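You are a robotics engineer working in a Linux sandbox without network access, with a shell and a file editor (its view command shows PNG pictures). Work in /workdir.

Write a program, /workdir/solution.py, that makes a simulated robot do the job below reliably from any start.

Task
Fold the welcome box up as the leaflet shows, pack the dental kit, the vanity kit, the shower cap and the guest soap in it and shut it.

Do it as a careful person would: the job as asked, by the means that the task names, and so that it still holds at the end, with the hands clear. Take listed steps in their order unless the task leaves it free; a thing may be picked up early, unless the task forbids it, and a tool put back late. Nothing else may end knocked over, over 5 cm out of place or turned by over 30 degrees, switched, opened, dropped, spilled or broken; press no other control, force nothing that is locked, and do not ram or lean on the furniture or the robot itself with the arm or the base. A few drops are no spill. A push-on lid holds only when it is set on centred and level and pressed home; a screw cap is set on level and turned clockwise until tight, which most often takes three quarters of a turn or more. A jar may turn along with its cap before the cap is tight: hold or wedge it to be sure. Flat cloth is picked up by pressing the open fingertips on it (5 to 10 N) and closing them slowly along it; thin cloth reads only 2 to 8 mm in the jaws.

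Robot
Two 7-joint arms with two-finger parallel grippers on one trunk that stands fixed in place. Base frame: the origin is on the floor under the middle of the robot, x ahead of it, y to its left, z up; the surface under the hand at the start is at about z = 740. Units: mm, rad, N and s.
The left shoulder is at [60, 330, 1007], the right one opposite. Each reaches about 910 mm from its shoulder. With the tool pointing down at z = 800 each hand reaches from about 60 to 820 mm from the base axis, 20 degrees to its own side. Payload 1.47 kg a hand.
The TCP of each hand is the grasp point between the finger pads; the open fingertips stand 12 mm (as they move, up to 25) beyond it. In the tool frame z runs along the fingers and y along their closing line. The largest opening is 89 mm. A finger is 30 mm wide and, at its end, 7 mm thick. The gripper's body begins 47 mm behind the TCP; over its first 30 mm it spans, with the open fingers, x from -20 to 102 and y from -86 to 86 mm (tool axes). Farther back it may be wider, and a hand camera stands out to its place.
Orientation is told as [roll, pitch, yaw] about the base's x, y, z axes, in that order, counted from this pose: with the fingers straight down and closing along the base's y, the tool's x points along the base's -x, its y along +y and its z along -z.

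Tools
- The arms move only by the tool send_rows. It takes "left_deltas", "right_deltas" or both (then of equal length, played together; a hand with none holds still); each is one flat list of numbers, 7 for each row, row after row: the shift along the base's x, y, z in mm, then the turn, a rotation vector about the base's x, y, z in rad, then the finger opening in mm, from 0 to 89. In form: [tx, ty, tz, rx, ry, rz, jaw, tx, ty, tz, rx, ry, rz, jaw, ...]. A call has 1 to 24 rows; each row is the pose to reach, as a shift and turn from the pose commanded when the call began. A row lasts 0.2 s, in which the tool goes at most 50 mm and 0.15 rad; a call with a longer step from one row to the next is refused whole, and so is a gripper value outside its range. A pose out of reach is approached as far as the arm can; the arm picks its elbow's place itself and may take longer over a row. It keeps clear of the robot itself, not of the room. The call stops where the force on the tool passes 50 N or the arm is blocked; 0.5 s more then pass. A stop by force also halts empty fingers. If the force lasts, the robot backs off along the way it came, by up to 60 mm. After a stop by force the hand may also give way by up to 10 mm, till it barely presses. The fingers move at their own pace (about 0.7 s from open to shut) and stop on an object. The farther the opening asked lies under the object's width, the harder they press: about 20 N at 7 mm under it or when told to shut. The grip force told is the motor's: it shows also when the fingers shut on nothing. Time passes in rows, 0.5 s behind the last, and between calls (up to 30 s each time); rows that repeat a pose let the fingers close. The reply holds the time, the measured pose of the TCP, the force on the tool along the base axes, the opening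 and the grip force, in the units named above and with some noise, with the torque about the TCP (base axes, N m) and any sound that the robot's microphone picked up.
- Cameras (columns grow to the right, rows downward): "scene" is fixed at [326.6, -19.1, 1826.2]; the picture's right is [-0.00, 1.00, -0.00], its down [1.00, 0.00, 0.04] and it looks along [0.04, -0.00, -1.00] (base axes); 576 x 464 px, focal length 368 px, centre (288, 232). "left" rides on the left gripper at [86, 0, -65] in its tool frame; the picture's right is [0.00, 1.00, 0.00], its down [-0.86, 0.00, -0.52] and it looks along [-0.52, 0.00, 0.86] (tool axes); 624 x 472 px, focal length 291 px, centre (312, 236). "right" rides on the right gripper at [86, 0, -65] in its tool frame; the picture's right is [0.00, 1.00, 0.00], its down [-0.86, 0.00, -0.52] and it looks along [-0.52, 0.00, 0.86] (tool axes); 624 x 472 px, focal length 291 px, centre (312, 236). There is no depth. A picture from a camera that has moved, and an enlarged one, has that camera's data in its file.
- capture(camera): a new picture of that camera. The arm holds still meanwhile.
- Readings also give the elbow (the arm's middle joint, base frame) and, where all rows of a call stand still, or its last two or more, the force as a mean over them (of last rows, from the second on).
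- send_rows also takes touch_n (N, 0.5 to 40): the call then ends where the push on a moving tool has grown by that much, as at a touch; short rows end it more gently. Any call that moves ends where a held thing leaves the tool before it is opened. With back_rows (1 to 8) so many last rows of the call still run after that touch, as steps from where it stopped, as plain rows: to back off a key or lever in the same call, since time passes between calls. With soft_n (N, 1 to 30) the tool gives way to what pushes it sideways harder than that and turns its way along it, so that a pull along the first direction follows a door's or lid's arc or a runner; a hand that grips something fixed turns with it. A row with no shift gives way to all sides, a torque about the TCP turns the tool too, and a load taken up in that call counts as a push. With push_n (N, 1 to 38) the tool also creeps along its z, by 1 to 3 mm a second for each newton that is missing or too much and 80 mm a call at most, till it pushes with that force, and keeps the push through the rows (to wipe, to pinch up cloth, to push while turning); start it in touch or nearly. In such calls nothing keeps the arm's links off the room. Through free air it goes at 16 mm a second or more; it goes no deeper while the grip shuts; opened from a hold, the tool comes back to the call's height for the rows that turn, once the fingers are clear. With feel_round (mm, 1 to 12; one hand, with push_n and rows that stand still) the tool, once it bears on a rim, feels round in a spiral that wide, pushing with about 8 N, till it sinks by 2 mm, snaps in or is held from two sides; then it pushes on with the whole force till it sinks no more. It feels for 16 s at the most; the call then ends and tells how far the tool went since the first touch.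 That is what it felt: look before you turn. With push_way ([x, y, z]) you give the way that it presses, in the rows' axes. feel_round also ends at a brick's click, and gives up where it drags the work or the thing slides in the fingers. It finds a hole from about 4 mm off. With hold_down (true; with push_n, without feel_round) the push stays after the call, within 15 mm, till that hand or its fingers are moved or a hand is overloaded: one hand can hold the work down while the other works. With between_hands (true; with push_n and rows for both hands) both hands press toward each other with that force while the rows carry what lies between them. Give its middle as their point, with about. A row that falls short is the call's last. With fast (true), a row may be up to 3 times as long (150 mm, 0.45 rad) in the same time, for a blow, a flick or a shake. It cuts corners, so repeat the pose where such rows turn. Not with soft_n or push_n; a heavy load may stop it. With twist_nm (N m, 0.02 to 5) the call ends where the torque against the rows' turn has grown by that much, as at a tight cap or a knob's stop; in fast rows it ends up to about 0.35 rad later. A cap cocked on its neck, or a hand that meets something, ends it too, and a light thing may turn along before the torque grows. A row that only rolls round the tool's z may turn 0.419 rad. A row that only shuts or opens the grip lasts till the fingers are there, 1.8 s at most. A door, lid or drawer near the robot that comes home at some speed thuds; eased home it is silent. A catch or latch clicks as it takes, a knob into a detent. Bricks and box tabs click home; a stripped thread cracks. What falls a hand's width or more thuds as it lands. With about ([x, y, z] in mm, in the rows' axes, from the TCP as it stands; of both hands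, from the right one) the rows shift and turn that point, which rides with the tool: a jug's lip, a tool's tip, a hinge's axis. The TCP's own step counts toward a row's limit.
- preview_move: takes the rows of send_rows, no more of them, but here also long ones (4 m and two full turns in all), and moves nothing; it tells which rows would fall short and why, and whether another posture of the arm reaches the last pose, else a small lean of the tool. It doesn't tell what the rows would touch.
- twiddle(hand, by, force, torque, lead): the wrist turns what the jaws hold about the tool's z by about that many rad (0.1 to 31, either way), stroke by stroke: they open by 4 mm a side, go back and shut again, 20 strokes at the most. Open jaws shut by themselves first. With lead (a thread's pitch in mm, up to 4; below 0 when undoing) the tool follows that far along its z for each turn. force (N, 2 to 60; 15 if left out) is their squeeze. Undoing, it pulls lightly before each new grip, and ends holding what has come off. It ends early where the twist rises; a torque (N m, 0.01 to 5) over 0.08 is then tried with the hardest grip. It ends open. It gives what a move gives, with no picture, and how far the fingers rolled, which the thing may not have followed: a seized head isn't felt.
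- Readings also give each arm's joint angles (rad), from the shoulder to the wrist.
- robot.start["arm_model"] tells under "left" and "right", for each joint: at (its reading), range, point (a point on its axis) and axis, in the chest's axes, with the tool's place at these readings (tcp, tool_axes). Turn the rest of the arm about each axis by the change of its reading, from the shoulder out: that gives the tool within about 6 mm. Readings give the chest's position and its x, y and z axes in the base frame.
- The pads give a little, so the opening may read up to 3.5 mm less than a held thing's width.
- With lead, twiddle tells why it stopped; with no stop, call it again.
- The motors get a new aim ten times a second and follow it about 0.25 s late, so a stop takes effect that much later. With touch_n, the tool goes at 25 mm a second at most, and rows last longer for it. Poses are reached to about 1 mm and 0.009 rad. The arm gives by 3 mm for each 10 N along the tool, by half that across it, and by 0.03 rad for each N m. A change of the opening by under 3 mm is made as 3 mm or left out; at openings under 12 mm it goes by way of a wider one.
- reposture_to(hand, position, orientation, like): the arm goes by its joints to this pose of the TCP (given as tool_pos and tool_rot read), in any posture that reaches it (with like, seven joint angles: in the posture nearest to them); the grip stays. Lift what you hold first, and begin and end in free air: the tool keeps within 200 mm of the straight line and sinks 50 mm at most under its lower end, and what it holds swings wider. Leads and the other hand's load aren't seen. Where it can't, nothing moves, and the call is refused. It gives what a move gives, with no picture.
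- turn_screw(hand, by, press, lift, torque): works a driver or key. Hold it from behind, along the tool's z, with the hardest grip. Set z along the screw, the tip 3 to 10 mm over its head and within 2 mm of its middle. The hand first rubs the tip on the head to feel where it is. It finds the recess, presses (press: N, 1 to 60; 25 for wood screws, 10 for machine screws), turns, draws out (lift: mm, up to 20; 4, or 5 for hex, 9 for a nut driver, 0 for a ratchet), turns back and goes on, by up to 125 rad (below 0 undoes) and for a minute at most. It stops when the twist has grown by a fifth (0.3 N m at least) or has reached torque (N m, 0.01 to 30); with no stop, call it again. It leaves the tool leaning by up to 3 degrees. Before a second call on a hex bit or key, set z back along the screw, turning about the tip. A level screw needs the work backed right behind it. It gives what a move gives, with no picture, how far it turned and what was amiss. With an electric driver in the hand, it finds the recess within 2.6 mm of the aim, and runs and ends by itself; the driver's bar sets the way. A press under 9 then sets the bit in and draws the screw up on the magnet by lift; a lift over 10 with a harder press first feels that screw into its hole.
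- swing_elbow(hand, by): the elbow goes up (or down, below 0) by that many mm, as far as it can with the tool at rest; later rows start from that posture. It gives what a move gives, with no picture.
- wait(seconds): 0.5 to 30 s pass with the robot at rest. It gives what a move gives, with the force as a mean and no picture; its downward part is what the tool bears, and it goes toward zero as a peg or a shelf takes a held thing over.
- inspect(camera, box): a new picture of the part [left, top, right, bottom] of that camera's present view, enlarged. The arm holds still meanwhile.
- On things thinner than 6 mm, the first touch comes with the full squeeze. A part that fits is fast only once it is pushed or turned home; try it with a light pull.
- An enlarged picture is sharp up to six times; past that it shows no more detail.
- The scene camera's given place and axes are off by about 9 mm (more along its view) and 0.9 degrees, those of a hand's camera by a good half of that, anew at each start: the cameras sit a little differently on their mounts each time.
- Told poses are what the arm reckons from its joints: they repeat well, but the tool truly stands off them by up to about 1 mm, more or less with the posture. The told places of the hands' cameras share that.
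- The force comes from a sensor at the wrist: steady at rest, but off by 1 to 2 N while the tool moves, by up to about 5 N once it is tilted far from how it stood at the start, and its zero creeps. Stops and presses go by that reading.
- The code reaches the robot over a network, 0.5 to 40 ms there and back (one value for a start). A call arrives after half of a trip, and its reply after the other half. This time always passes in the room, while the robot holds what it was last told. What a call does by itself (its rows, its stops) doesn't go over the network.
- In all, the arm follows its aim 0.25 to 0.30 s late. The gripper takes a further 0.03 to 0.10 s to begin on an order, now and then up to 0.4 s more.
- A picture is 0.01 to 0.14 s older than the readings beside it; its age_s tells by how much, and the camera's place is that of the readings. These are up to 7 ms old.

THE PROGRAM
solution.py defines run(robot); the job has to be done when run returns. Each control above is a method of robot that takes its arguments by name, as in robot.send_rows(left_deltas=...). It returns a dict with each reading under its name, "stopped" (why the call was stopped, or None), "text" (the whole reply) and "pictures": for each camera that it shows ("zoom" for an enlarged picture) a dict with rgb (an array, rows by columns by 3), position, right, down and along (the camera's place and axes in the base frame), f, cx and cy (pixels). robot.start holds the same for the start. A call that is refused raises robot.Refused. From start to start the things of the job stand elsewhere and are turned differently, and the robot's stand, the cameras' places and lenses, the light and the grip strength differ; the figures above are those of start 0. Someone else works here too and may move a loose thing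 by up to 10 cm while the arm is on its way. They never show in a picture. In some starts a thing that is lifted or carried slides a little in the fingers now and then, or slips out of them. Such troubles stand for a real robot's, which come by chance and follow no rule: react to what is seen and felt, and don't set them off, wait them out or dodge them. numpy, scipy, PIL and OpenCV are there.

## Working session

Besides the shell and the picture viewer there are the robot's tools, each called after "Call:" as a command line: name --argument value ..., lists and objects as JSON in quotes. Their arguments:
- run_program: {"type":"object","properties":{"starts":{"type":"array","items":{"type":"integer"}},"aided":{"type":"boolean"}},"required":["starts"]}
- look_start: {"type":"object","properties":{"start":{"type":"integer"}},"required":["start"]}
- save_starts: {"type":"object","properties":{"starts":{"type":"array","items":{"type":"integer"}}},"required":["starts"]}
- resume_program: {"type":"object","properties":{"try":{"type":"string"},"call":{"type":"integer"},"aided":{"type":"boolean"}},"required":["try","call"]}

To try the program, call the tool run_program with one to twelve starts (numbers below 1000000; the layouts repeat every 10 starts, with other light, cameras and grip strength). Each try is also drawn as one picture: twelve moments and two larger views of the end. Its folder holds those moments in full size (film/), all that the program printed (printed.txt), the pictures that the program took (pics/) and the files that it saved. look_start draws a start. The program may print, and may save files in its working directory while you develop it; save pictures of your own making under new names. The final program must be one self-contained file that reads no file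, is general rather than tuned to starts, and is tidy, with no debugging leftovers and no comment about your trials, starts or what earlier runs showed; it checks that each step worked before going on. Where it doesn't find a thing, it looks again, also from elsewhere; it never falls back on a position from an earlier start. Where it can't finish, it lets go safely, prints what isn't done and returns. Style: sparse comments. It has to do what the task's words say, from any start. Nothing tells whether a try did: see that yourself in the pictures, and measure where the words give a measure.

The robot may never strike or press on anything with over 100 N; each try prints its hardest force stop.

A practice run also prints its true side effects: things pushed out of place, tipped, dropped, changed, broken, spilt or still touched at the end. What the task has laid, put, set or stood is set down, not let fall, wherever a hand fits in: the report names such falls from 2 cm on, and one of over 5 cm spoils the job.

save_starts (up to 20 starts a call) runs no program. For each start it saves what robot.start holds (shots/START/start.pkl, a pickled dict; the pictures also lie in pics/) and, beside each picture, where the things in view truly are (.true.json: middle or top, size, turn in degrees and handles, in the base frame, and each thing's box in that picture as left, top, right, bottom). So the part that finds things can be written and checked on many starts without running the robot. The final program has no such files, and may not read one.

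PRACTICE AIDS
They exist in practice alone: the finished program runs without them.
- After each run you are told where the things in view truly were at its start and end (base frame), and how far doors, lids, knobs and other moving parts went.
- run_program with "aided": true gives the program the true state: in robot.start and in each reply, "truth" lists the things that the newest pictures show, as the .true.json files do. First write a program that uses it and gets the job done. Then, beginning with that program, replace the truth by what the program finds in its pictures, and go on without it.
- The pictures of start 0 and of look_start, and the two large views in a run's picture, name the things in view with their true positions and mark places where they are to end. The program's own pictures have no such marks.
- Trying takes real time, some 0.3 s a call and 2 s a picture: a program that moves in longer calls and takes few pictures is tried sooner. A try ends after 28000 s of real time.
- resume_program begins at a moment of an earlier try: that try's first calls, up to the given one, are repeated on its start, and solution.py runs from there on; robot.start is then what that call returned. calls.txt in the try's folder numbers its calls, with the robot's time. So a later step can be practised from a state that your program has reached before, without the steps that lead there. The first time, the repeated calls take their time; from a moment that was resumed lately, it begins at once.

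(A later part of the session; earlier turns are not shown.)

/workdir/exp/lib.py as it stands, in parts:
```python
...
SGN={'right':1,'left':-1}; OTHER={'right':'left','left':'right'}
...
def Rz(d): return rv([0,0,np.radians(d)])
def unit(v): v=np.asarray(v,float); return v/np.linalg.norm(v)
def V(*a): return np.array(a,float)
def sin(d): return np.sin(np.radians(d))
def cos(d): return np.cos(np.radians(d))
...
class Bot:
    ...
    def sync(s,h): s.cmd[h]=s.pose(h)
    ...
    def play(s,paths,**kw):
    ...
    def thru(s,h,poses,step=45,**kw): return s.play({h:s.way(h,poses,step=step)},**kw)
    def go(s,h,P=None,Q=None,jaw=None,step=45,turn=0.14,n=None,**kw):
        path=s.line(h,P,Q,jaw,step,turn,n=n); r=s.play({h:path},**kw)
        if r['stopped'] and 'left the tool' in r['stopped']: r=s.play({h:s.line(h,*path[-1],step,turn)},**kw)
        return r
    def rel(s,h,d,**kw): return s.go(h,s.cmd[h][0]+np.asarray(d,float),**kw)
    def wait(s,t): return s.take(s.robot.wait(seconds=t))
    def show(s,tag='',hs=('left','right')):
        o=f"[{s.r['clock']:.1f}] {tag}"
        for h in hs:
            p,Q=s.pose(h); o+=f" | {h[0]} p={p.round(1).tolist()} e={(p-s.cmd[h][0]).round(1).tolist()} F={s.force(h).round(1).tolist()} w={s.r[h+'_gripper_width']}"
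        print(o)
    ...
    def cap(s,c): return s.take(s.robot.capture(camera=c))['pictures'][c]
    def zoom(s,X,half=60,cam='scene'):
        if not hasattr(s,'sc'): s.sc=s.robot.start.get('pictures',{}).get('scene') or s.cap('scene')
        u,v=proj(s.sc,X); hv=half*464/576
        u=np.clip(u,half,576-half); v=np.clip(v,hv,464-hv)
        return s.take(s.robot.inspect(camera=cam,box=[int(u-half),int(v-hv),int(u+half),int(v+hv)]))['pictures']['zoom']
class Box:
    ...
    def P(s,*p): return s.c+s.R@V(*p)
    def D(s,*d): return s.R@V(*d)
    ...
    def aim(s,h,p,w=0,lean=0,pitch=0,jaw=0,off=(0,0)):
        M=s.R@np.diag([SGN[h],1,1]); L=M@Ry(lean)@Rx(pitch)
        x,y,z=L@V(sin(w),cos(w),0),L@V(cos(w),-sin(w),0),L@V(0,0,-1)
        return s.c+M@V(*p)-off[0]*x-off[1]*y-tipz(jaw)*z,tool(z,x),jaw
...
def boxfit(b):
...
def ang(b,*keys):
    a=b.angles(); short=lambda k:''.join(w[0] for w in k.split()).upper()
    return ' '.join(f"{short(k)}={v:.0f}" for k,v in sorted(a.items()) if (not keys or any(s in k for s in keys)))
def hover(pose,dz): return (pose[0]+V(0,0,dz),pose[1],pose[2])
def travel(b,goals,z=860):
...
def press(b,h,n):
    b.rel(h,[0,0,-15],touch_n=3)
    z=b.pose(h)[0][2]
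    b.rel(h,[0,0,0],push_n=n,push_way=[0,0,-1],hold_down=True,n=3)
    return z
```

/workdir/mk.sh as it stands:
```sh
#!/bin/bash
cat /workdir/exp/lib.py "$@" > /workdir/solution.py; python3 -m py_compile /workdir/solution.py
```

```bash
cd /workdir && cat runs/019_start1/printed.txt
```

```text
dragged Box(449.6,-0.4,-93.2)
dragged Box(439.0,1.2,-90.8)
STOP stopped in row 1 (right hand): the held thing left the tool; the commanded pose is now the measured one
Box(436.6,-0.2,-90.7)
[24.4] ear lift RFE=73 RS=3 | r p=[333.4, -128.4, 795.6] e=[-0.6, -0.6, -0.2] F=[-0.3, -0.7, 0.1] w=0.0
[26.2] rest RBE=0 RFE=35 RS=0 | r p=[434.0, -178.4, 777.1] e=[-0.3, 0.0, -0.5] F=[0.1, -0.5, 0.2] w=0.0
Box(437.4,1.0,-91.5)
[29.6] RBE=0 RFE=35 RS=0 | r p=[434.5, -83.4, 784.5] e=[-0.6, -0.6, -0.0] F=[-0.1, -0.2, 0.3] w=0.0
[39.8] rest RBE=0 RFE=35 RS=0 | r p=[432.8, -142.2, 827.3] e=[-0.7, -0.0, -0.3] F=[0.3, -0.4, -0.1] w=0.0
Box(437.8,0.0,-91.7)
STOP stopped in row 1 (left hand): the held thing left the tool; the commanded pose is now the measured one
Box(437.6,1.0,-91.5)
[50.6] ear lift LFE=73 LS=5 | l p=[339.3, 132.6, 796.6] e=[-0.8, 0.1, 0.8] F=[-0.4, 0.3, 0.1] w=0.0
[52.3] rest LBE=0 LFE=34 LS=2 | l p=[441.9, 179.9, 778.2] e=[-0.5, 0.7, 0.6] F=[-0.1, -0.1, 0.1] w=0.0
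Box(438.2,1.0,-90.7)
[55.7] LBE=0 LFE=34 LS=2 | l p=[438.7, 84.4, 785.5] e=[-0.5, -0.4, 1.0] F=[-0.1, 0.0, 0.0] w=0.0
[66.0] rest LBE=0 LFE=34 LS=2 | l p=[439.1, 145.0, 828.0] e=[-0.8, 0.8, 0.4] F=[-0.1, 0.2, -0.1] w=0.0
Box(438.8,2.0,-90.7)
[70.2] LBE=0 LFE=26 LS=1 | l p=[386.6, 103.5, 786.8] e=[-0.6, 1.0, 0.2] F=[-0.1, 0.2, 0.0] w=70.1
[71.8] LBE=0 LFE=26 LS=1 | l p=[399.4, 91.3, 793.9] e=[-0.9, 0.7, 0.8] F=[0.2, 0.0, 0.1] w=18.0
[76.7] rest LBE=0 LFE=26 LS=1 | l p=[394.1, 90.1, 824.0] e=[-1.2, 0.6, 0.4] F=[0.0, 0.3, 0.0] w=70.1
[81.2] LBE=0 LFE=26 LLW=0 LS=1 | l p=[492.0, 101.5, 787.4] e=[-0.7, 0.3, 0.8] F=[0.0, 0.0, 0.1] w=70.1
[82.8] LBE=0 LFE=26 LLW=0 LS=1 | l p=[478.1, 90.3, 793.4] e=[-1.2, 0.6, 0.3] F=[0.1, 0.0, 0.0] w=18.0
[87.7] rest LBE=0 LFE=26 LLW=0 LS=1 | l p=[482.7, 89.1, 824.2] e=[-1.6, 0.6, 0.6] F=[-0.1, -0.1, 0.1] w=69.6
```

View /workdir/runs/019_start1/film.png

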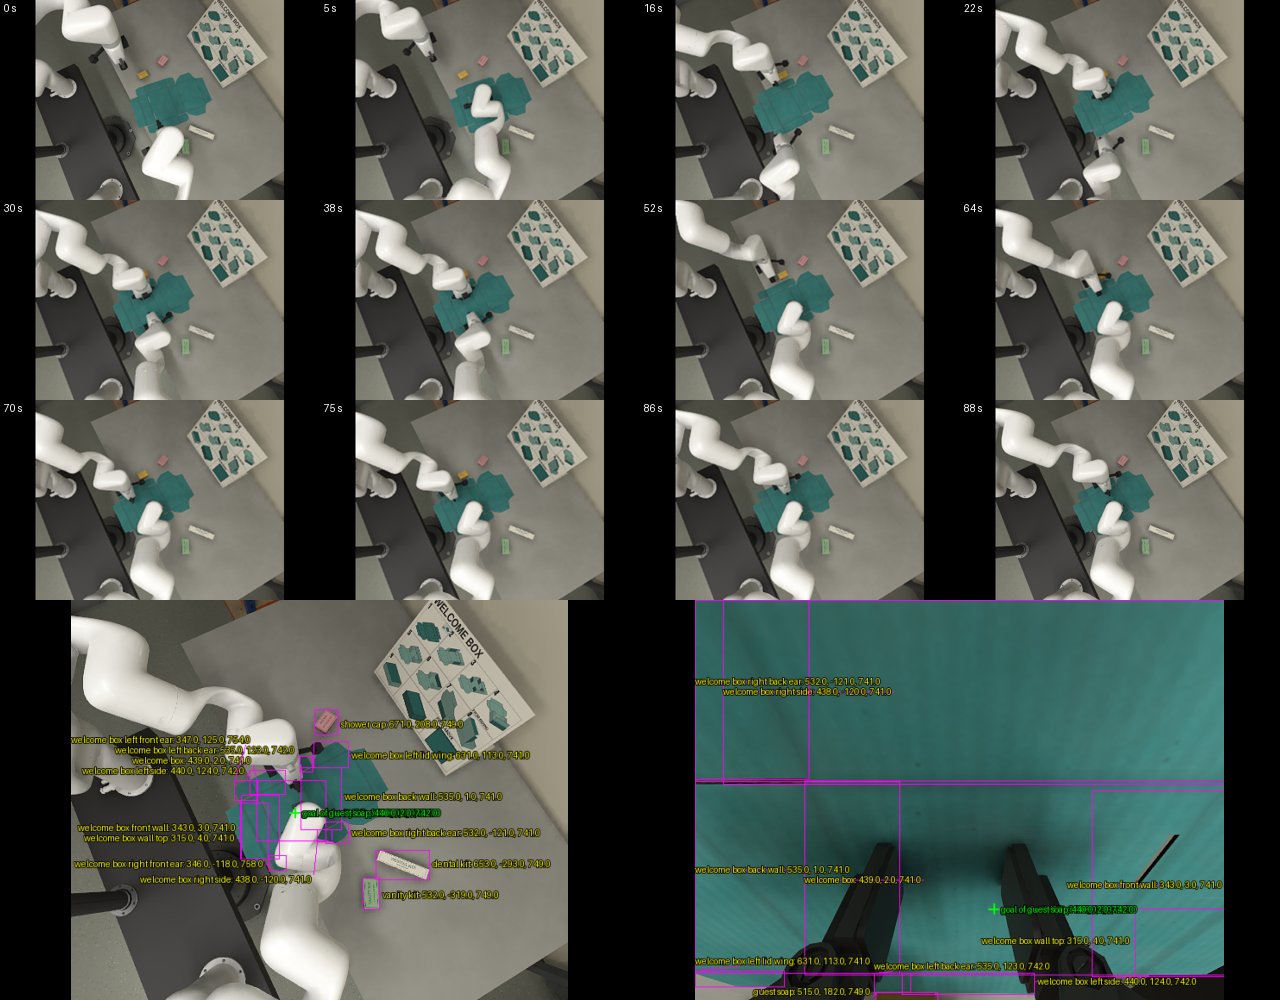

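```bash
cd /workdir && cat > exp/prim.py <<'EOF'
def drag(b,B,G,h='right'):
    travel(b,{h:hover(B.aim(h,(0,0,2),w=-180,jaw=89),8)}); press(b,h,15)
    shove(b,h,G)
    b.rel(h,[0,0,20])
def shove(b,h,G,n=15,**kw):
    for i in range(3):
        B=boxfit(b); p,Q=b.cmd[h]; T=G.R@B.R.T
        if np.linalg.norm(B.c-G.c)<2.5 and abs(B.yaw-G.yaw)<1.5: break
        b.go(h,G.c+T@(p-B.c),T@Q,step=20,turn=0.06,push_n=n,push_way=[0,0,-1],**kw); print('dragged',boxfit(b))
def hold_pose(B,h,X=52,Y=22): return B.aim(h,(X,Y,2),w=90,lean=8,jaw=45)
def side_tip(B,h,X,Y,Z,lean=30): return B.aim(h,(X,Y,Z),lean=lean,off=(0,-7))
def side_push(B,h,a,Y=0,r=40,lean=30):
    if a<90-lean:
        return side_tip(B,h,96+51*cos(a)-13*sin(lean),Y,51*sin(a)-13*cos(lean),lean)
    n=V(sin(a),0,-cos(a)); p=V(96+r*cos(a),Y,1+r*sin(a))+n
    return B.aim(h,p,lean=lean,off=(0,-7 if a<90+lean else 7))
def fold_side(b,B,h,edge,top=141,hold=8):
    s=SGN[h]; Y=(edge-B.P(s*138,0,0)[0])/B.D(0,1,0)[0]-19; print('Y',Y)
    travel(b,{h:side_tip(B,h,162,Y,15)},z=780)
    b.thru(h,[side_tip(B,h,158,Y,-11),side_tip(B,h,146,Y,-11)]+[side_push(B,h,a,Y) for a in np.arange(0,31,10)]); b.show(ang(b,h),[h])
    b.thru(h,[side_push(B,h,a,Y) for a in np.arange(40,71,10)]); b.show(ang(b,h),[h])
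    b.thru(h,[side_push(B,h,a,y) for a,y in zip(np.linspace(75,top,8),[Y/2,-20,0,0,0,0,0,0])]); b.show(ang(b,h),[h])
    b.wait(hold); b.show(ang(b,h),[h])
    b.thru(h,[side_push(B,h,a) for a in np.linspace(top,90,4)[1:]]+[side_tip(B,h,115,0,45),side_tip(B,h,125,0,70)]); b.show('rest '+ang(b,h),[h])
def sides(b,h,edge):
    B=boxfit(b); o=OTHER[h]
    travel(b,{o:hover(hold_pose(B,o),8),h:side_tip(B,h,170,-80,60)})
    press(b,o,20)
    shove(b,o,Box((edge+84,0),-90-10*SGN[h]),20,hold_down=True)
    B=boxfit(b); print(B)
    fold_side(b,B,h,edge); print(boxfit(b))
def fold_ear(b,B,h,e,top=160,hold=3.0):
    def pose(X,Y,jaw,Z=28): return B.aim(h,(X,e*Y,Z),jaw=jaw,off=(0,-jaw/2))
    def sweep(a,r=36):
        d=V(-sin(a),cos(a)); n=V(cos(a),sin(a))
        return V(96,67.5)+r*d+n*(1+abs(n[0])*5+abs(n[1])*15)
    W=70
    travel(b,{h:pose(125,104,W)},z=825)
    b.thru(h,[pose(sweep(a)[0]+5,sweep(a)[1],W) for a in range(0,136,15)]); b.show(ang(b,h),[h])
    Y=67.5-28
    w=2+43*sin(180-top)+1
    b.thru(h,[pose(97-45,Y+6,55),pose(97-35,Y+2,40),pose(97-25,Y,28),pose(97-w,Y,w),pose(97-w,Y,w)]); b.show(ang(b,h),[h])
    b.wait(hold)
    b.thru(h,[pose(97-30,Y,40),pose(97-45,Y+5,W),pose(97-45,Y+5,W,45),pose(97-45,Y+5,W,65)]); b.show('rest '+ang(b,h),[h])
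EOF
cat > exp/e6.py <<'EOF'
def run(robot):
    b=Bot(robot); B=boxfit(b); edge=360
    b.go('left',[400,300,950])
    drag(b,B,Box((edge+84,0),-100))
    sides(b,'right',edge); b.rel('left',[0,0,30])
    sides(b,'left',edge)
    shove(b,'right',Box((edge+135,0),-90),20,hold_down=True); B=boxfit(b)
    fold_ear(b,B,'left',-1)
    fold_ear(b,B,'left',1)
    b.cap('left'); b.cap('right')
EOF
./mk.sh exp/prim.py exp/e6.py
```

```text
(no output)
```

Call:
run_program --starts '[1]' --aided true

```text
start 1: the program ran to its end; ended at 94 s after 47 calls; force stops 0; side effects: amenity is still touched; picture: runs/020_start1/film.png
truly, at the start (base frame, mm): welcome box middle [532.0, -36.0, 741.0], turned -99.0 degrees; dental kit middle [653.0, -293.0, 749.0], turned -50.0 degrees; welcome box inside top [533.0, -37.0, 742.0], turned -99.0 degrees; vanity kit middle [532.0, -319.0, 749.0], turned 63.0 degrees; shower cap middle [671.0, 208.0, 749.0], turned -153.0 degrees; guest soap middle [515.0, 182.0, 749.0], turned 1.0 degrees; welcome box right front ear middle [418.0, -142.0, 741.0], turned to -0.0 degrees (shut 90.0, open 0.0); welcome box right side middle [514.0, -157.0, 741.0], turned to 0.0 degrees (shut 90.0, open 0.0); welcome box right back ear middle [608.0, -171.0, 741.0], turned to 0.0 degrees (shut 90.0, open 0.0); welcome box left front ear middle [455.0, 99.0, 741.0], turned to -0.0 degrees (shut 90.0, open 0.0); welcome box front wall middle [438.0, -22.0, 741.0], turned to -0.0 degrees (shut 90.0, open 0.0); welcome box wall top middle [410.0, -18.0, 741.0], turned to -0.0 degrees (shut 90.0, open 0.0); welcome box inner wall middle [382.0, -13.0, 741.0], turned to -0.0 degrees (shut 90.0, open 0.0); welcome box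 left side middle [551.0, 84.0, 741.0], turned to 0.0 degrees (shut 90.0, open 0.0); welcome box back wall middle [627.0, -51.0, 741.0], turned to -0.0 degrees (shut 90.0, open 0.0); welcome box right lid wing middle [704.0, -177.0, 741.0], turned to 0.0 degrees (shut 90.0, open 0.0)
truly, at the end (base frame, mm): welcome box middle [498.0, 0.0, 741.0], turned -91.0 degrees; dental kit middle [653.0, -293.0, 749.0], turned -50.0 degrees; welcome box inside top [499.0, 0.0, 742.0], turned -91.0 degrees; vanity kit middle [532.0, -319.0, 749.0], turned 63.0 degrees; shower cap middle [671.0, 208.0, 749.0], turned -153.0 degrees; guest soap middle [515.0, 182.0, 749.0], turned 1.0 degrees; welcome box right side middle [496.0, -100.0, 767.0], turned to 82.8 degrees (shut 90.0, open 0.0); welcome box back wall middle [593.0, -2.0, 741.0], turned to 0.0 degrees (shut 90.0, open 0.0); welcome box left side middle [500.0, 122.0, 741.0], turned to 0.2 degrees (shut 90.0, open 0.0); welcome box right back ear middle [591.0, -102.0, 766.0], turned to -0.7 degrees (shut 90.0, open 0.0); welcome box left back ear middle [595.0, 120.0, 741.0], turned to 0.1 degrees (shut 90.0, open 0.0); welcome box front wall middle [402.0, 1.0, 741.0], turned to 0.0 degrees (shut 90.0, open 0.0); welcome box right front ear middle [399.0, -98.0, 767.0], turned to -0.7 degrees (shut 90.0, open 0.0); welcome box wall top middle [374.0, 2.0, 741.0], turned to -0.0 degrees (shut 90.0, open 0.0); welcome box left front ear middle [404.0, 123.0, 741.0], turned to 0.1 degrees (shut 90.0, open 0.0); welcome box left lid wing middle [691.0, 109.0, 741.0], turned to 0.0 degrees (shut 90.0, open 0.0)
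truly, parts that move: welcome box right front ear turns from 90 (shut) to 0 (open) degrees: -0 at the start, -6.6 to 6.1 on the way, -0.7 at the end; welcome box right side turns from 90 (shut) to 0 (open) degrees: 0 at the start, 0 to 140.8 on the way, 82.8 at the end; welcome box right back ear turns from 90 (shut) to 0 (open) degrees: 0 at the start, -6.6 to 0.1 on the way, -0.7 at the end; welcome box left front ear turns from 90 (shut) to 0 (open) degrees: -0 at the start, -0 to 0.1 on the way, 0.1 at the end; welcome box front wall turns from 90 (shut) to 0 (open) degrees: -0 at the start, -0 to 0.1 on the way, 0 at the end; welcome box wall top turns from 90 (shut) to 0 (open) degrees: -0 at the start, -0 to -0 on the way, -0 at the end; welcome box inner wall turns from 90 (shut) to 0 (open) degrees: -0 at the start, -0 to -0 on the way, -0 at the end; welcome box left side turns from 90 (shut) to 0 (open) degrees: 0 at the start, 0 to 0.2 on the way, 0.2 at the end
dragged Box(456.8,-0.8,-100.8)
dragged Box(445.0,1.2,-100.1)
STOP stopped in row 1 (right hand): the held thing left the tool; the commanded pose is now the measured one
Box(442.0,0.4,-99.6)
Y -78.91570454655962
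[23.9] RFE=4 RS=34 | r p=[338.5, -136.8, 772.0] e=[-0.5, -0.5, 0.2] F=[0.3, -1.8, -1.3] w=0.0
[25.3] RBE=0 RFE=6 RS=71 | r p=[342.2, -113.4, 795.8] e=[-0.6, 0.2, -0.0] F=[-0.6, -1.6, 0.0] w=0.0
[27.4] RBE=-4 RFE=-4 RS=140 | r p=[429.9, -71.4, 792.3] e=[-0.2, -1.1, 0.8] F=[-1.6, -2.4, 2.6] w=0.0
[36.0] RBE=-7 RFE=-7 RS=141 | r p=[430.2, -71.1, 791.9] e=[0.1, -0.8, 0.4] F=[0.2, -3.0, 1.0] w=0.0
[37.6] rest RBE=-1 RFE=-1 RS=83 | r p=[417.9, -141.6, 827.5] e=[-0.3, -0.7, -0.1] F=[0.0, -0.6, -0.3] w=0.0
Box(444.2,1.6,-100.5)
STOP stopped in row 1 (left hand): the held thing left the tool; the commanded pose is now the measured one
dragged Box(458.0,2.0,-97.3)
dragged Box(461.0,1.6,-96.4)
dragged Box(461.2,1.6,-96.2)
Box(461.2,1.6,-96.2)
Y -135.9185321108639
[54.7] LFE=0 LS=0 | l p=[341.8, 167.6, 772.5] e=[-0.8, 0.2, 0.7] F=[0.0, 0.2, -0.1] w=0.0
[56.1] LFE=0 LS=0 | l p=[339.8, 144.6, 796.4] e=[-0.3, 0.1, 0.6] F=[-0.1, 0.1, -0.1] w=0.0
[58.8] LBE=0 LFE=0 LS=0 | l p=[469.3, 72.9, 792.1] e=[0.3, 0.1, 0.6] F=[0.0, 0.2, 0.1] w=0.0
[67.3] LBE=0 LFE=0 LS=0 | l p=[469.2, 73.2, 792.1] e=[0.2, 0.4, 0.6] F=[-0.1, 0.2, 0.2] w=0.0
[68.9] rest LBE=0 LFE=0 LS=0 | l p=[476.4, 145.0, 827.9] e=[-0.4, 1.0, 0.3] F=[-0.1, 0.1, -0.2] w=0.0
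Box(462.4,1.6,-96.2)
dragged Box(491.8,-0.6,-92.3)
dragged Box(495.4,-1.0,-91.5)
dragged Box(496.0,-0.8,-91.2)
[75.7] LBE=0 LFE=0 LS=0 | l p=[445.4, 100.2, 786.7] e=[0.0, 0.1, 0.1] F=[0.0, 0.2, 0.0] w=70.1
[77.3] LBE=0 LFE=0 LS=0 | l p=[458.8, 88.1, 793.7] e=[0.4, -0.1, 0.6] F=[-0.1, 0.0, -0.1] w=18.0
[82.2] rest LBE=0 LFE=0 LS=0 | l p=[452.7, 87.2, 823.7] e=[-0.6, 0.1, 0.1] F=[-0.2, 0.1, -0.1] w=70.1
[87.5] LBE=0 LFE=0 LLW=0 LS=0 | l p=[549.9, 98.1, 786.6] e=[-0.9, 0.2, 0.0] F=[0.1, 0.1, -0.1] w=70.1
[89.1] LBE=0 LFE=0 LLW=0 LS=0 | l p=[536.3, 87.0, 792.8] e=[-1.0, 0.5, -0.3] F=[0.0, -0.1, -0.1] w=18.0
[94.1] rest LBE=0 LFE=0 LLW=0 LS=0 | l p=[541.1, 84.9, 823.2] e=[-1.2, -0.3, -0.4] F=[-0.3, 0.2, -0.3] w=70.1
```

```bash
cd /workdir
python3 - <<'EOF'
s=open('exp/prim.py').read()
a=s.index('def shove'); z=s.index('def side_tip')
s=s[:a]+'''def shove(b,h,G,n=13,**kw):
    for i in range(3):
        B=boxfit(b); p,Q=b.cmd[h]; turn=(G.yaw-B.yaw+180)%360-180; d=np.linalg.norm(B.c-G.c)
        if d<2.5 and abs(turn)<1.5: break
        laps=int(np.ceil(abs(turn)/18)) if abs(turn)>1.5+0.1*d else 0
        k=max(8*laps,int(d/18)+1,int(abs(turn)/3)+1); path=[]
        for t in np.arange(1,k+1)/k:
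            T=Rz(turn*t); a=360*laps*t
            path.append((B.c+(G.c-B.c)*t+T@(p-B.c)+18*V(1-cos(a),sin(a),0),T@Q,b.jaw[h]))
        e=path[-1]; u=e[0]-(path[-2][0] if k>1 else p); path.append((e[0]+unit(u)*0.15*n,e[1],e[2])); path.append(e)
        for j in range(0,len(path),24):
            z=b.cmd[h][0][2]; b.play({h:[(V(P[0],P[1],z),Q_,w) for P,Q_,w in path[j:j+24]]},push_n=n,push_way=[0,0,-1],**kw)
        print('dragged',boxfit(b))
def hold_pose(B,h,X=52,Y=22,jaw=45): return B.aim(h,(X,Y,2),w=90,lean=8,jaw=jaw)
'''+s[z:]
s=s.replace("travel(b,{o:hover(hold_pose(B,o),8),h:side_tip(B,h,170,-80,60)})","travel(b,{o:hover(hold_pose(B,o,48,0,89),8),h:side_tip(B,h,190,-80,80)})")
s=s.replace("shove(b,o,Box((edge+84,0),-90-10*SGN[h]),20,hold_down=True)","shove(b,o,Box((edge+84,0),-90-10*SGN[h]),15,hold_down=True)").replace("press(b,o,20)","press(b,o,15)")
open('exp/prim.py','w').write(s)
EOF
cat > exp/e6.py <<'EOF'
def run(robot):
    b=Bot(robot); b.cap('scene'); edge=360
    b.rel('left',[0,0,30])
    sides(b,'left',edge)
    shove(b,'right',Box((edge+135,0),-90),15,hold_down=True); B=boxfit(b)
    fold_ear(b,B,'left',-1)
    fold_ear(b,B,'left',1)
    b.cap('left'); b.cap('right')
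EOF
./mk.sh exp/prim.py exp/e6.py; cat runs/020_start1/calls.txt | head -22
```

```text
1 1.4 s send_rows
2 3.8 s send_rows
3 5.0 s send_rows
4 6.2 s send_rows
5 7.8 s send_rows
6 8.6 s send_rows
7 9.5 s send_rows
8 10.2 s send_rows
9 15.6 s send_rows
10 18.8 s send_rows
11 19.9 s send_rows
12 21.1 s send_rows
13 22.1 s send_rows
14 23.9 s send_rows
15 25.3 s send_rows
16 27.4 s send_rows
17 36.0 s wait
18 37.6 s send_rows
19 38.5 s send_rows
20 39.3 s send_rows
21 43.1 s send_rows
22 44.3 s send_rows
```

Call:
resume_program --try "020_start1" --call 18 --aided true

```text
start 1: the program ran to its end; ended at 97 s after 28 calls; force stops 0; side effects: amenity is still touched; picture: runs/021_start1/film.png
truly, at the start (base frame, mm): welcome box middle [532.0, -36.0, 741.0], turned -99.0 degrees; dental kit middle [653.0, -293.0, 749.0], turned -50.0 degrees; welcome box inside top [533.0, -37.0, 742.0], turned -99.0 degrees; vanity kit middle [532.0, -319.0, 749.0], turned 63.0 degrees; shower cap middle [671.0, 208.0, 749.0], turned -153.0 degrees; guest soap middle [515.0, 182.0, 749.0], turned 1.0 degrees; welcome box right front ear middle [418.0, -142.0, 741.0], turned to -0.0 degrees (shut 90.0, open 0.0); welcome box right side middle [514.0, -157.0, 741.0], turned to 0.0 degrees (shut 90.0, open 0.0); welcome box right back ear middle [608.0, -171.0, 741.0], turned to 0.0 degrees (shut 90.0, open 0.0); welcome box left front ear middle [455.0, 99.0, 741.0], turned to -0.0 degrees (shut 90.0, open 0.0); welcome box front wall middle [438.0, -22.0, 741.0], turned to -0.0 degrees (shut 90.0, open 0.0); welcome box wall top middle [410.0, -18.0, 741.0], turned to -0.0 degrees (shut 90.0, open 0.0); welcome box inner wall middle [382.0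, -13.0, 741.0], turned to -0.0 degrees (shut 90.0, open 0.0); welcome box left side middle [551.0, 84.0, 741.0], turned to 0.0 degrees (shut 90.0, open 0.0); welcome box back wall middle [627.0, -51.0, 741.0], turned to -0.0 degrees (shut 90.0, open 0.0); welcome box right lid wing middle [704.0, -177.0, 741.0], turned to 0.0 degrees (shut 90.0, open 0.0)
truly, at the end (base frame, mm): welcome box middle [495.0, -1.0, 741.0], turned -89.0 degrees; dental kit middle [653.0, -293.0, 749.0], turned -50.0 degrees; welcome box inside top [496.0, -1.0, 742.0], turned -89.0 degrees; vanity kit middle [532.0, -319.0, 749.0], turned 63.0 degrees; shower cap middle [672.0, 212.0, 749.0], turned -155.0 degrees; guest soap middle [516.0, 192.0, 749.0], turned 3.0 degrees; welcome box right side middle [497.0, -100.0, 767.0], turned to 82.3 degrees (shut 90.0, open 0.0); welcome box left side middle [493.0, 121.0, 745.0], turned to 8.1 degrees (shut 90.0, open 0.0); welcome box left back ear middle [588.0, 122.0, 745.0], turned to 0.1 degrees (shut 90.0, open 0.0); welcome box right back ear middle [592.0, -99.0, 766.0], turned to -0.7 degrees (shut 90.0, open 0.0); welcome box back wall middle [591.0, 1.0, 741.0], turned to 0.0 degrees (shut 90.0, open 0.0); welcome box right front ear middle [400.0, -102.0, 766.0], turned to -0.7 degrees (shut 90.0, open 0.0); welcome box front wall middle [399.0, -2.0, 741.0], turned to 0.1 degrees (shut 90.0, open 0.0); welcome box left front ear middle [427.0, 116.0, 774.0], turned to 91.5 degrees (shut 90.0, open 0.0); welcome box wall top middle [371.0, -3.0, 741.0], turned to 0.0 degrees (shut 90.0, open 0.0); welcome box inner wall middle [343.0, -3.0, 741.0], turned to -0.0 degrees (shut 90.0, open 0.0)
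truly, parts that move: welcome box right front ear turns from 90 (shut) to 0 (open) degrees: -0 at the start, -6.6 to 6.1 on the way, -0.7 at the end; welcome box right side turns from 90 (shut) to 0 (open) degrees: 0 at the start, 0 to 140.8 on the way, 82.3 at the end; welcome box right back ear turns from 90 (shut) to 0 (open) degrees: 0 at the start, -6.6 to 0.1 on the way, -0.7 at the end; welcome box left front ear turns from 90 (shut) to 0 (open) degrees: -0 at the start, -0 to 159.1 on the way, 91.5 at the end; welcome box front wall turns from 90 (shut) to 0 (open) degrees: -0 at the start, -0 to 0.1 on the way, 0.1 at the end; welcome box wall top turns from 90 (shut) to 0 (open) degrees: -0 at the start, -0 to -0 on the way, 0 at the end; welcome box inner wall turns from 90 (shut) to 0 (open) degrees: -0 at the start, -0 to -0 on the way, -0 at the end; welcome box left side turns from 90 (shut) to 0 (open) degrees: 0 at the start, 0 to 21.6 on the way, 8.1 at the end
dragged Box(452.4,3.0,-86.0)
dragged Box(447.8,1.0,-81.9)
dragged Box(447.4,1.0,-81.8)
Box(447.4,1.0,-81.8)
Y -87.50032668131195
[56.1] LBE=0 LFE=17 LS=22 | l p=[334.8, 141.1, 760.4] e=[-4.4, 2.2, -11.4] F=[-1.1, 4.2, -0.3] w=0.0
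[57.4] LBE=0 LFE=80 LS=18 | l p=[338.2, 115.8, 785.1] e=[-4.3, -0.3, -10.7] F=[-0.6, 0.4, -0.1] w=0.0
[59.6] LBE=0 LFE=82 LS=10 | l p=[433.0, 72.5, 781.0] e=[-4.2, 0.6, -10.5] F=[-0.2, 0.1, 0.2] w=0.0
[68.2] LBE=0 LFE=82 LS=10 | l p=[433.6, 72.2, 780.8] e=[-3.6, 0.3, -10.7] F=[-0.2, 0.1, 0.1] w=0.0
[69.9] rest LBE=0 LFE=82 LS=10 | l p=[422.6, 143.8, 816.8] e=[-4.5, 1.0, -10.8] F=[0.0, 0.0, 0.0] w=0.0
Box(447.0,1.0,-81.7)
dragged Box(485.6,-1.0,-87.4)
dragged Box(494.8,-1.0,-88.7)
[79.2] LBE=0 LFE=157 LS=7 | l p=[435.5, 98.4, 776.0] e=[-4.2, 0.8, -10.6] F=[-0.5, 0.0, 0.6] w=70.1
[80.8] LBE=0 LFE=159 LS=8 | l p=[449.2, 86.8, 782.6] e=[-4.0, 0.6, -10.5] F=[0.0, 0.0, 0.3] w=17.5
[85.7] rest LBE=0 LFE=124 LS=8 | l p=[443.6, 85.6, 813.3] e=[-4.7, 0.7, -10.3] F=[-0.2, 0.1, 0.0] w=70.1
[90.2] LBE=0 LFE=92 LLW=0 LS=8 | l p=[540.9, 100.2, 776.0] e=[-4.3, 0.1, -10.6] F=[-0.1, 0.0, -0.1] w=70.1
[91.8] LBE=0 LFE=92 LLW=0 LS=8 | l p=[528.4, 88.8, 782.7] e=[-3.8, 0.7, -10.4] F=[-0.1, 0.0, 0.0] w=17.5
[96.8] rest LBE=0 LFE=92 LS=8 | l p=[532.7, 87.9, 812.6] e=[-4.5, 0.9, -11.0] F=[0.0, 0.1, -0.2] w=69.6
```

```bash
cd /workdir
cat >> exp/lib.py <<'EOF'
def lift_off(b,h,dz=35):
    b.rel(h,[0,0,dz]); b.sync(h)
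EOF
python3 - <<'EOF'
s=open('exp/prim.py').read()
s=s.replace("    b.rel(h,[0,0,20])\n","    lift_off(b,h)\n").replace("Box((edge+84,0),-90-10*SGN[h])","Box((edge+max(70,378-edge),0),-90-14*SGN[h])").replace("if d<2.5 and abs(turn)<1.5","if d<3 and abs(turn)<2.5")
open('exp/prim.py','w').write(s)
EOF
sed -i "s/b.rel('left',\[0,0,30\])/lift_off(b,'left')/" exp/e6.py; ./mk.sh exp/prim.py exp/e6.py
```

```text
(no output)
```

Call:
resume_program --try "020_start1" --call 18 --aided true

```text
start 1: the program ran to its end; ended at 99 s after 28 calls; force stops 0; side effects: amenity is still touched; picture: runs/022_start1/film.png
truly, at the start (base frame, mm): welcome box middle [532.0, -36.0, 741.0], turned -99.0 degrees; dental kit middle [653.0, -293.0, 749.0], turned -50.0 degrees; welcome box inside top [533.0, -37.0, 742.0], turned -99.0 degrees; vanity kit middle [532.0, -319.0, 749.0], turned 63.0 degrees; shower cap middle [671.0, 208.0, 749.0], turned -153.0 degrees; guest soap middle [515.0, 182.0, 749.0], turned 1.0 degrees; welcome box right front ear middle [418.0, -142.0, 741.0], turned to -0.0 degrees (shut 90.0, open 0.0); welcome box right side middle [514.0, -157.0, 741.0], turned to 0.0 degrees (shut 90.0, open 0.0); welcome box right back ear middle [608.0, -171.0, 741.0], turned to 0.0 degrees (shut 90.0, open 0.0); welcome box left front ear middle [455.0, 99.0, 741.0], turned to -0.0 degrees (shut 90.0, open 0.0); welcome box front wall middle [438.0, -22.0, 741.0], turned to -0.0 degrees (shut 90.0, open 0.0); welcome box wall top middle [410.0, -18.0, 741.0], turned to -0.0 degrees (shut 90.0, open 0.0); welcome box inner wall middle [382.0, -13.0, 741.0], turned to -0.0 degrees (shut 90.0, open 0.0); welcome box left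 side middle [551.0, 84.0, 741.0], turned to 0.0 degrees (shut 90.0, open 0.0); welcome box back wall middle [627.0, -51.0, 741.0], turned to -0.0 degrees (shut 90.0, open 0.0); welcome box right lid wing middle [704.0, -177.0, 741.0], turned to 0.0 degrees (shut 90.0, open 0.0)
truly, at the end (base frame, mm): welcome box middle [496.0, 1.0, 741.0], turned -89.0 degrees; dental kit middle [653.0, -293.0, 749.0], turned -50.0 degrees; welcome box inside top [497.0, 1.0, 742.0], turned -89.0 degrees; vanity kit middle [532.0, -319.0, 749.0], turned 63.0 degrees; shower cap middle [692.0, 226.0, 749.0], turned -141.0 degrees; guest soap middle [517.0, 203.0, 749.0], turned 4.0 degrees; welcome box right side middle [497.0, -99.0, 767.0], turned to 82.1 degrees (shut 90.0, open 0.0); welcome box left side middle [494.0, 100.0, 767.0], turned to 82.7 degrees (shut 90.0, open 0.0); welcome box left back ear middle [589.0, 102.0, 766.0], turned to -0.6 degrees (shut 90.0, open 0.0); welcome box right front ear middle [401.0, -101.0, 766.0], turned to -0.7 degrees (shut 90.0, open 0.0); welcome box front wall middle [400.0, -1.0, 741.0], turned to 0.7 degrees (shut 90.0, open 0.0); welcome box back wall middle [591.0, 2.0, 741.0], turned to 0.0 degrees (shut 90.0, open 0.0); welcome box wall top middle [372.0, -1.0, 742.0], turned to -0.4 degrees (shut 90.0, open 0.0); welcome box left front ear middle [398.0, 99.0, 767.0], turned to -0.6 degrees (shut 90.0, open 0.0); welcome box inner wall middle [344.0, -1.0, 742.0], turned to 0.0 degrees (shut 90.0, open 0.0); welcome box left lid wing middle [685.0, 116.0, 741.0], turned to 0.0 degrees (shut 90.0, open 0.0)
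truly, parts that move: welcome box right front ear turns from 90 (shut) to 0 (open) degrees: -0 at the start, -0.7 to -0 on the way, -0.7 at the end; welcome box right side turns from 90 (shut) to 0 (open) degrees: 0 at the start, 0 to 83.1 on the way, 82.1 at the end; welcome box right back ear turns from 90 (shut) to 0 (open) degrees: 0 at the start, -0.7 to 0 on the way, -0.7 at the end; welcome box left front ear turns from 90 (shut) to 0 (open) degrees: -0 at the start, -4.6 to 0.1 on the way, -0.6 at the end; welcome box front wall turns from 90 (shut) to 0 (open) degrees: -0 at the start, -0 to 0.9 on the way, 0.7 at the end; welcome box wall top turns from 90 (shut) to 0 (open) degrees: -0 at the start, -0.4 to -0 on the way, -0.4 at the end; welcome box inner wall turns from 90 (shut) to 0 (open) degrees: -0 at the start, -0 to -0 on the way, 0 at the end; welcome box left side turns from 90 (shut) to 0 (open) degrees: 0 at the start, 0 to 139.9 on the way, 82.7 at the end
dragged Box(443.0,4.8,-83.4)
dragged Box(434.6,2.4,-78.9)
dragged Box(432.0,1.4,-76.6)
Box(432.0,1.4,-76.6)
Y -60.18769453168264
[57.5] LBE=0 LFE=0 LS=34 | l p=[337.6, 136.7, 771.9] e=[-0.7, 1.4, 0.1] F=[-1.4, 2.7, -0.5] w=0.0
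[58.9] LBE=0 LFE=0 LS=73 | l p=[343.7, 112.7, 797.3] e=[0.1, -0.1, 1.5] F=[-0.1, 1.3, -1.3] w=0.0
[61.1] LBE=-3 LFE=-3 LS=139 | l p=[415.7, 72.1, 793.3] e=[0.3, 1.0, 1.8] F=[-0.8, 2.9, 1.4] w=0.0
[69.6] LBE=-5 LFE=-5 LS=140 | l p=[415.5, 71.8, 793.2] e=[0.1, 0.7, 1.7] F=[0.1, 2.2, 1.2] w=0.0
[71.4] rest LBE=-1 LFE=-1 LS=82 | l p=[398.6, 140.8, 828.4] e=[-0.3, 0.0, 0.8] F=[-0.1, -0.1, -0.1] w=0.0
Box(431.4,0.0,-75.8)
dragged Box(484.0,0.4,-85.3)
dragged Box(496.4,0.0,-89.1)
[80.9] LBE=-2 LFE=-2 LS=138 | l p=[442.2, 99.1, 787.9] e=[0.1, 0.1, 1.3] F=[-1.2, 1.0, 1.7] w=70.3
[82.5] LBE=-1 LFE=-1 LS=132 | l p=[455.8, 88.0, 794.0] e=[0.2, 0.5, 0.9] F=[0.0, 0.9, 0.3] w=17.3
[87.4] rest LBE=-1 LFE=-1 LS=83 | l p=[450.4, 86.5, 824.5] e=[-0.2, 0.2, 0.9] F=[0.0, 0.1, -0.2] w=70.3
[91.9] LBE=-1 LFE=-2 LLW=0 LS=138 | l p=[547.4, 100.9, 788.3] e=[-0.2, 0.3, 1.7] F=[1.0, 1.1, 1.4] w=70.8
[93.7] LBE=-1 LFE=-1 LS=132 | l p=[534.5, 88.7, 794.6] e=[-0.1, -0.0, 1.5] F=[-0.5, 0.8, 0.6] w=17.3
[98.6] rest LBE=-1 LFE=-1 LS=83 | l p=[539.6, 87.1, 825.0] e=[0.0, -0.6, 1.4] F=[0.0, 0.1, -0.2] w=70.3
```

```bash
cd /workdir && python3 - <<'EOF'
s=open('exp/prim.py').read()
a=s.index('def fold_ear')
s=s[:a]+'''def ear_push(B,h,e,a,r=44,gap=0,Z=10,tilt=12):
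    d=V(-sin(a),e*cos(a),0); n=V(cos(a),e*sin(a),0)
    p=V(96,e*67.5,Z)+r*d+n*(1+gap+15*abs(n[0])+8*abs(n[1]))
    return B.aim(h,p,w=90,lean=tilt*n[0],pitch=-tilt*n[1])
def fold_ear(b,B,h,e,top=162,hold=3.0):
    travel(b,{h:ear_push(B,h,e,0,gap=16,r=48)},z=840)
    b.thru(h,[ear_push(B,h,e,a,r=48) for a in range(0,46,15)]); b.show(ang(b,h),[h])
    b.thru(h,[ear_push(B,h,e,a) for a in np.linspace(60,top,8)]); b.show(ang(b,h),[h])
    b.wait(hold)
    b.thru(h,[ear_push(B,h,e,a) for a in np.linspace(top,90,5)[1:]]+[ear_push(B,h,e,80,gap=6),ear_push(B,h,e,80,gap=6,Z=70)]); b.show('rest '+ang(b,h),[h])
'''
open('exp/prim.py','w').write(s)
EOF
cat > exp/e6.py <<'EOF'
def run(robot):
    b=Bot(robot); b.cap('scene'); edge=360
    B=boxfit(b)
    fold_ear(b,B,'left',-1)
    fold_ear(b,B,'left',1)
    lift_off(b,'right',70)
    travel(b,{'left':hover(hold_pose(B,'left',52,25,0),8),'right':ear_push(B,'right',1,0,gap=16,Z=80)})
    press(b,'left',18); B=boxfit(b); print(B)
    fold_ear(b,B,'right',1)
    fold_ear(b,B,'right',-1)
    print(ang(b)); b.cap('right')
EOF
./mk.sh exp/prim.py exp/e6.py; cat runs/022_start1/calls.txt | tail -30
```

```text
17 36.0 s wait
18 37.6 s send_rows
19 37.6 s capture
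20 38.5 s send_rows
21 42.4 s send_rows
22 43.6 s send_rows
23 44.8 s send_rows
24 49.0 s send_rows
25 51.6 s send_rows
26 54.2 s send_rows
27 55.8 s send_rows
28 57.5 s send_rows
29 58.9 s send_rows
30 61.1 s send_rows
31 69.6 s wait
32 71.4 s send_rows
33 74.0 s send_rows
34 76.5 s send_rows
35 78.3 s send_rows
36 80.9 s send_rows
37 82.5 s send_rows
38 86.0 s wait
39 87.4 s send_rows
40 89.3 s send_rows
41 91.9 s send_rows
42 93.7 s send_rows
43 97.2 s wait
44 98.6 s send_rows
45 98.6 s capture
46 98.7 s capture
```

Call:
resume_program --try "022_start1" --call 34 --aided true

```text
start 1: the program ran to its end; ended at 129 s after 27 calls; force stops 0; side effects: amenity is still touched; picture: runs/023_start1/film.png
truly, at the start (base frame, mm): welcome box middle [532.0, -36.0, 741.0], turned -99.0 degrees; dental kit middle [653.0, -293.0, 749.0], turned -50.0 degrees; welcome box inside top [533.0, -37.0, 742.0], turned -99.0 degrees; vanity kit middle [532.0, -319.0, 749.0], turned 63.0 degrees; shower cap middle [671.0, 208.0, 749.0], turned -153.0 degrees; guest soap middle [515.0, 182.0, 749.0], turned 1.0 degrees; welcome box right front ear middle [418.0, -142.0, 741.0], turned to -0.0 degrees (shut 90.0, open 0.0); welcome box right side middle [514.0, -157.0, 741.0], turned to 0.0 degrees (shut 90.0, open 0.0); welcome box right back ear middle [608.0, -171.0, 741.0], turned to 0.0 degrees (shut 90.0, open 0.0); welcome box left front ear middle [455.0, 99.0, 741.0], turned to -0.0 degrees (shut 90.0, open 0.0); welcome box front wall middle [438.0, -22.0, 741.0], turned to -0.0 degrees (shut 90.0, open 0.0); welcome box wall top middle [410.0, -18.0, 741.0], turned to -0.0 degrees (shut 90.0, open 0.0); welcome box inner wall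 middle [382.0, -13.0, 741.0], turned to -0.0 degrees (shut 90.0, open 0.0); welcome box left side middle [551.0, 84.0, 741.0], turned to 0.0 degrees (shut 90.0, open 0.0); welcome box back wall middle [627.0, -51.0, 741.0], turned to -0.0 degrees (shut 90.0, open 0.0); welcome box right lid wing middle [704.0, -177.0, 741.0], turned to 0.0 degrees (shut 90.0, open 0.0)
truly, at the end (base frame, mm): welcome box middle [495.0, -3.0, 741.0], turned -90.0 degrees; dental kit middle [653.0, -293.0, 749.0], turned -50.0 degrees; welcome box inside top [496.0, -3.0, 742.0], turned -90.0 degrees; vanity kit middle [532.0, -319.0, 749.0], turned 63.0 degrees; shower cap middle [692.0, 226.0, 749.0], turned -141.0 degrees; guest soap middle [517.0, 203.0, 749.0], turned 4.0 degrees; welcome box left back ear middle [563.0, 70.0, 772.0], turned to 88.4 degrees (shut 90.0, open 0.0); welcome box left side middle [495.0, 98.0, 767.0], turned to 78.4 degrees (shut 90.0, open 0.0); welcome box right front ear middle [427.0, -75.0, 772.0], turned to 88.9 degrees (shut 90.0, open 0.0); welcome box back wall middle [591.0, -4.0, 741.0], turned to 0.0 degrees (shut 90.0, open 0.0); welcome box left front ear middle [428.0, 70.0, 772.0], turned to 89.1 degrees (shut 90.0, open 0.0); welcome box front wall middle [399.0, -3.0, 741.0], turned to -0.0 degrees (shut 90.0, open 0.0); welcome box wall top middle [371.0, -3.0, 741.0], turned to 0.0 degrees (shut 90.0, open 0.0); welcome box inner wall middle [343.0, -3.0, 741.0], turned to 0.0 degrees (shut 90.0, open 0.0); welcome box right side middle [495.0, -104.0, 767.0], turned to 79.2 degrees (shut 90.0, open 0.0); welcome box right back ear middle [566.0, -77.0, 771.0], turned to 82.2 degrees (shut 90.0, open 0.0)
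truly, parts that move: welcome box right front ear turns from 90 (shut) to 0 (open) degrees: -0 at the start, -0.7 to 155.8 on the way, 88.9 at the end; welcome box right side turns from 90 (shut) to 0 (open) degrees: 0 at the start, 0 to 83.1 on the way, 79.2 at the end; welcome box right back ear turns from 90 (shut) to 0 (open) degrees: 0 at the start, -0.7 to 144.8 on the way, 82.2 at the end; welcome box left front ear turns from 90 (shut) to 0 (open) degrees: -0 at the start, -4.6 to 156.9 on the way, 89.1 at the end; welcome box front wall turns from 90 (shut) to 0 (open) degrees: -0 at the start, -0 to 0.1 on the way, -0 at the end; welcome box wall top turns from 90 (shut) to 0 (open) degrees: -0 at the start, -0 to -0 on the way, 0 at the end; welcome box inner wall turns from 90 (shut) to 0 (open) degrees: -0 at the start, -0 to -0 on the way, 0 at the end; welcome box left side turns from 90 (shut) to 0 (open) degrees: 0 at the start, 0 to 139.9 on the way, 78.4 at the end
[81.3] LBE=-1 LFE=45 LS=82 | l p=[378.8, 76.0, 773.3] e=[0.8, -0.0, -0.5] F=[-0.2, 0.5, 0.0] w=0.0
[83.5] LBE=-1 LFE=156 LS=78 | l p=[463.6, 59.4, 774.5] e=[0.8, -0.8, 0.7] F=[-0.3, -0.2, 0.3] w=0.0
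[89.2] rest LBE=-1 LFE=89 LS=78 | l p=[398.4, 55.1, 833.8] e=[0.2, 0.0, -0.0] F=[-0.1, 0.0, -0.2] w=0.0
[93.0] LBE=43 LLW=0 LS=82 | l p=[613.7, 80.6, 773.5] e=[1.3, 1.0, -0.3] F=[0.3, 0.6, 0.1] w=0.0
[95.2] LBE=156 LFE=89 LS=78 | l p=[529.2, 60.9, 774.5] e=[1.0, -0.3, 0.7] F=[0.2, 0.1, -0.1] w=0.0
[100.7] rest LBE=88 LLW=0 LS=78 | l p=[592.8, 57.9, 833.4] e=[-0.1, -0.1, -0.4] F=[0.1, 0.1, -0.2] w=0.0
STOP stopped in row 2 (right hand): the held thing left the tool; the commanded pose is now the measured one
Box(495.4,0.0,-89.1)
[109.2] RBE=43 RLW=0 RS=83 | r p=[614.2, -76.9, 774.5] e=[0.4, -0.9, 0.7] F=[-0.2, -0.7, 0.3] w=0.0
[111.4] RBE=145 RFE=-1 RS=77 | r p=[535.2, -61.3, 777.4] e=[6.2, -1.1, 3.6] F=[15.7, 4.5, -1.0] w=0.0
[117.1] rest RBE=82 RLW=0 RS=77 | r p=[593.7, -55.1, 834.4] e=[0.1, -0.0, 0.6] F=[-0.4, -0.2, 0.2] w=0.0
[120.8] RBE=82 RFE=47 RS=82 | r p=[379.5, -79.5, 773.9] e=[0.1, 0.1, 0.1] F=[-0.3, -0.2, 0.0] w=0.0
[123.0] RBE=82 RFE=156 RS=79 | r p=[464.3, -61.3, 774.6] e=[0.7, -0.1, 0.8] F=[0.1, 0.0, 0.1] w=0.0
[128.6] rest RBE=82 RFE=89 RS=79 | r p=[398.7, -57.6, 834.1] e=[-0.2, 0.4, 0.3] F=[0.4, -0.5, -0.1] w=0.0
BW=0 FW=-0 IW=0 LBE=88 LFE=89 LS=78 RBE=82 RFE=89 RS=79 WT=0
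```

```bash
cd /workdir
python3 - <<'EOF'
s=open('exp/prim.py').read()
s=s.replace("def hold_pose(B,h,X=52,Y=22,jaw=45): return B.aim(h,(X,Y,2),w=90,lean=8,jaw=jaw)","def hold_pose(B,h,X=52,Y=22,jaw=45,lean=8): return B.aim(h,(X,Y,2),w=90,lean=lean,jaw=jaw,off=(15*(lean>10),0))")
s+='''
def front_tip(B,h,Y,Z,pitch=30,jaw=0,back=7,X=18): return B.aim(h,(X,Y,Z),w=90,pitch=pitch,jaw=jaw,off=(0,-jaw/2-back))
def fold_front(b,B,h):
    T=lambda *a,**k:front_tip(B,h,*a,**k); A=lambda t='':b.show(t+ang(b,'wall','front','side'),[h])
    travel(b,{h:T(-193,15)},z=840)
    up=lambda a:T(-69.5-107*cos(a)+16*sin(30),107*sin(a)-16*cos(30))
    b.thru(h,[T(-189,-14),T(-175,-14)]+[up(a) for a in range(0,31,10)]); A()
    b.thru(h,[up(a) for a in (40,50)]); A()
    face=lambda a,r:T(-69.5-r*cos(a)-sin(a),1+r*sin(a)-cos(a))
    b.thru(h,[face(60,88),face(70,86),face(80,84)]); A()
    b.thru(h,[face(90,84)]); A()
    def roll(psi,d,pitch,jaw):
        p=V(-67.3,53.5)+d*V(cos(psi),-sin(psi))+V(sin(psi),cos(psi))*(1+2.2*(psi>0)*sin(psi))
        return T(p[0],p[1],pitch,jaw,back=7*(psi<-pitch))
    b.thru(h,[roll(-70,30,26,20),roll(-50,30,22,42),roll(-30,31,20,42)]); A('-30 ')
    b.thru(h,[roll(-15,31,20,42),roll(0,31,20,42)]); A('0 ')
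    for psi,d,pitch in ((15,32,18),(30,33,14),(45,35,8),(60,36,3),(72,36,0),(82,36,0)):
        Y=-67.3+d*cos(psi)+sin(psi)*(1+2.2*sin(psi)); w=(Y+72)/cos(pitch)
        b.go(h,*roll(psi,d,pitch,w),n=2); A(f'{psi} ')
    P,Q,_=T(-67.3,16,0,0,back=0)
    r=b.go(h,P,Q,0,n=4); A('shut '); print(r['text'][-400:])
    b.go(h,P,Q,25,n=3); A('open ')
    b.rel(h,[0,0,70]); A('up ')
'''
open('exp/prim.py','w').write(s)
EOF
cat > exp/e6.py <<'EOF'
def run(robot):
    b=Bot(robot); b.cap('scene'); edge=360
    B=boxfit(b)
    lift_off(b,'left',25)
    b.go('left',*hover(hold_pose(B,'left',60,30,0,15),6))
    press(b,'left',18); B=boxfit(b); print(B)
    fold_front(b,B,'right')
    print(ang(b)); b.cap('right'); b.zoom(B.P(0,0,0),60)
EOF
./mk.sh exp/prim.py exp/e6.py; cat runs/023_start1/calls.txt | tail -3
```

```text
59 126.6 s wait
60 128.6 s send_rows
61 128.6 s capture
```

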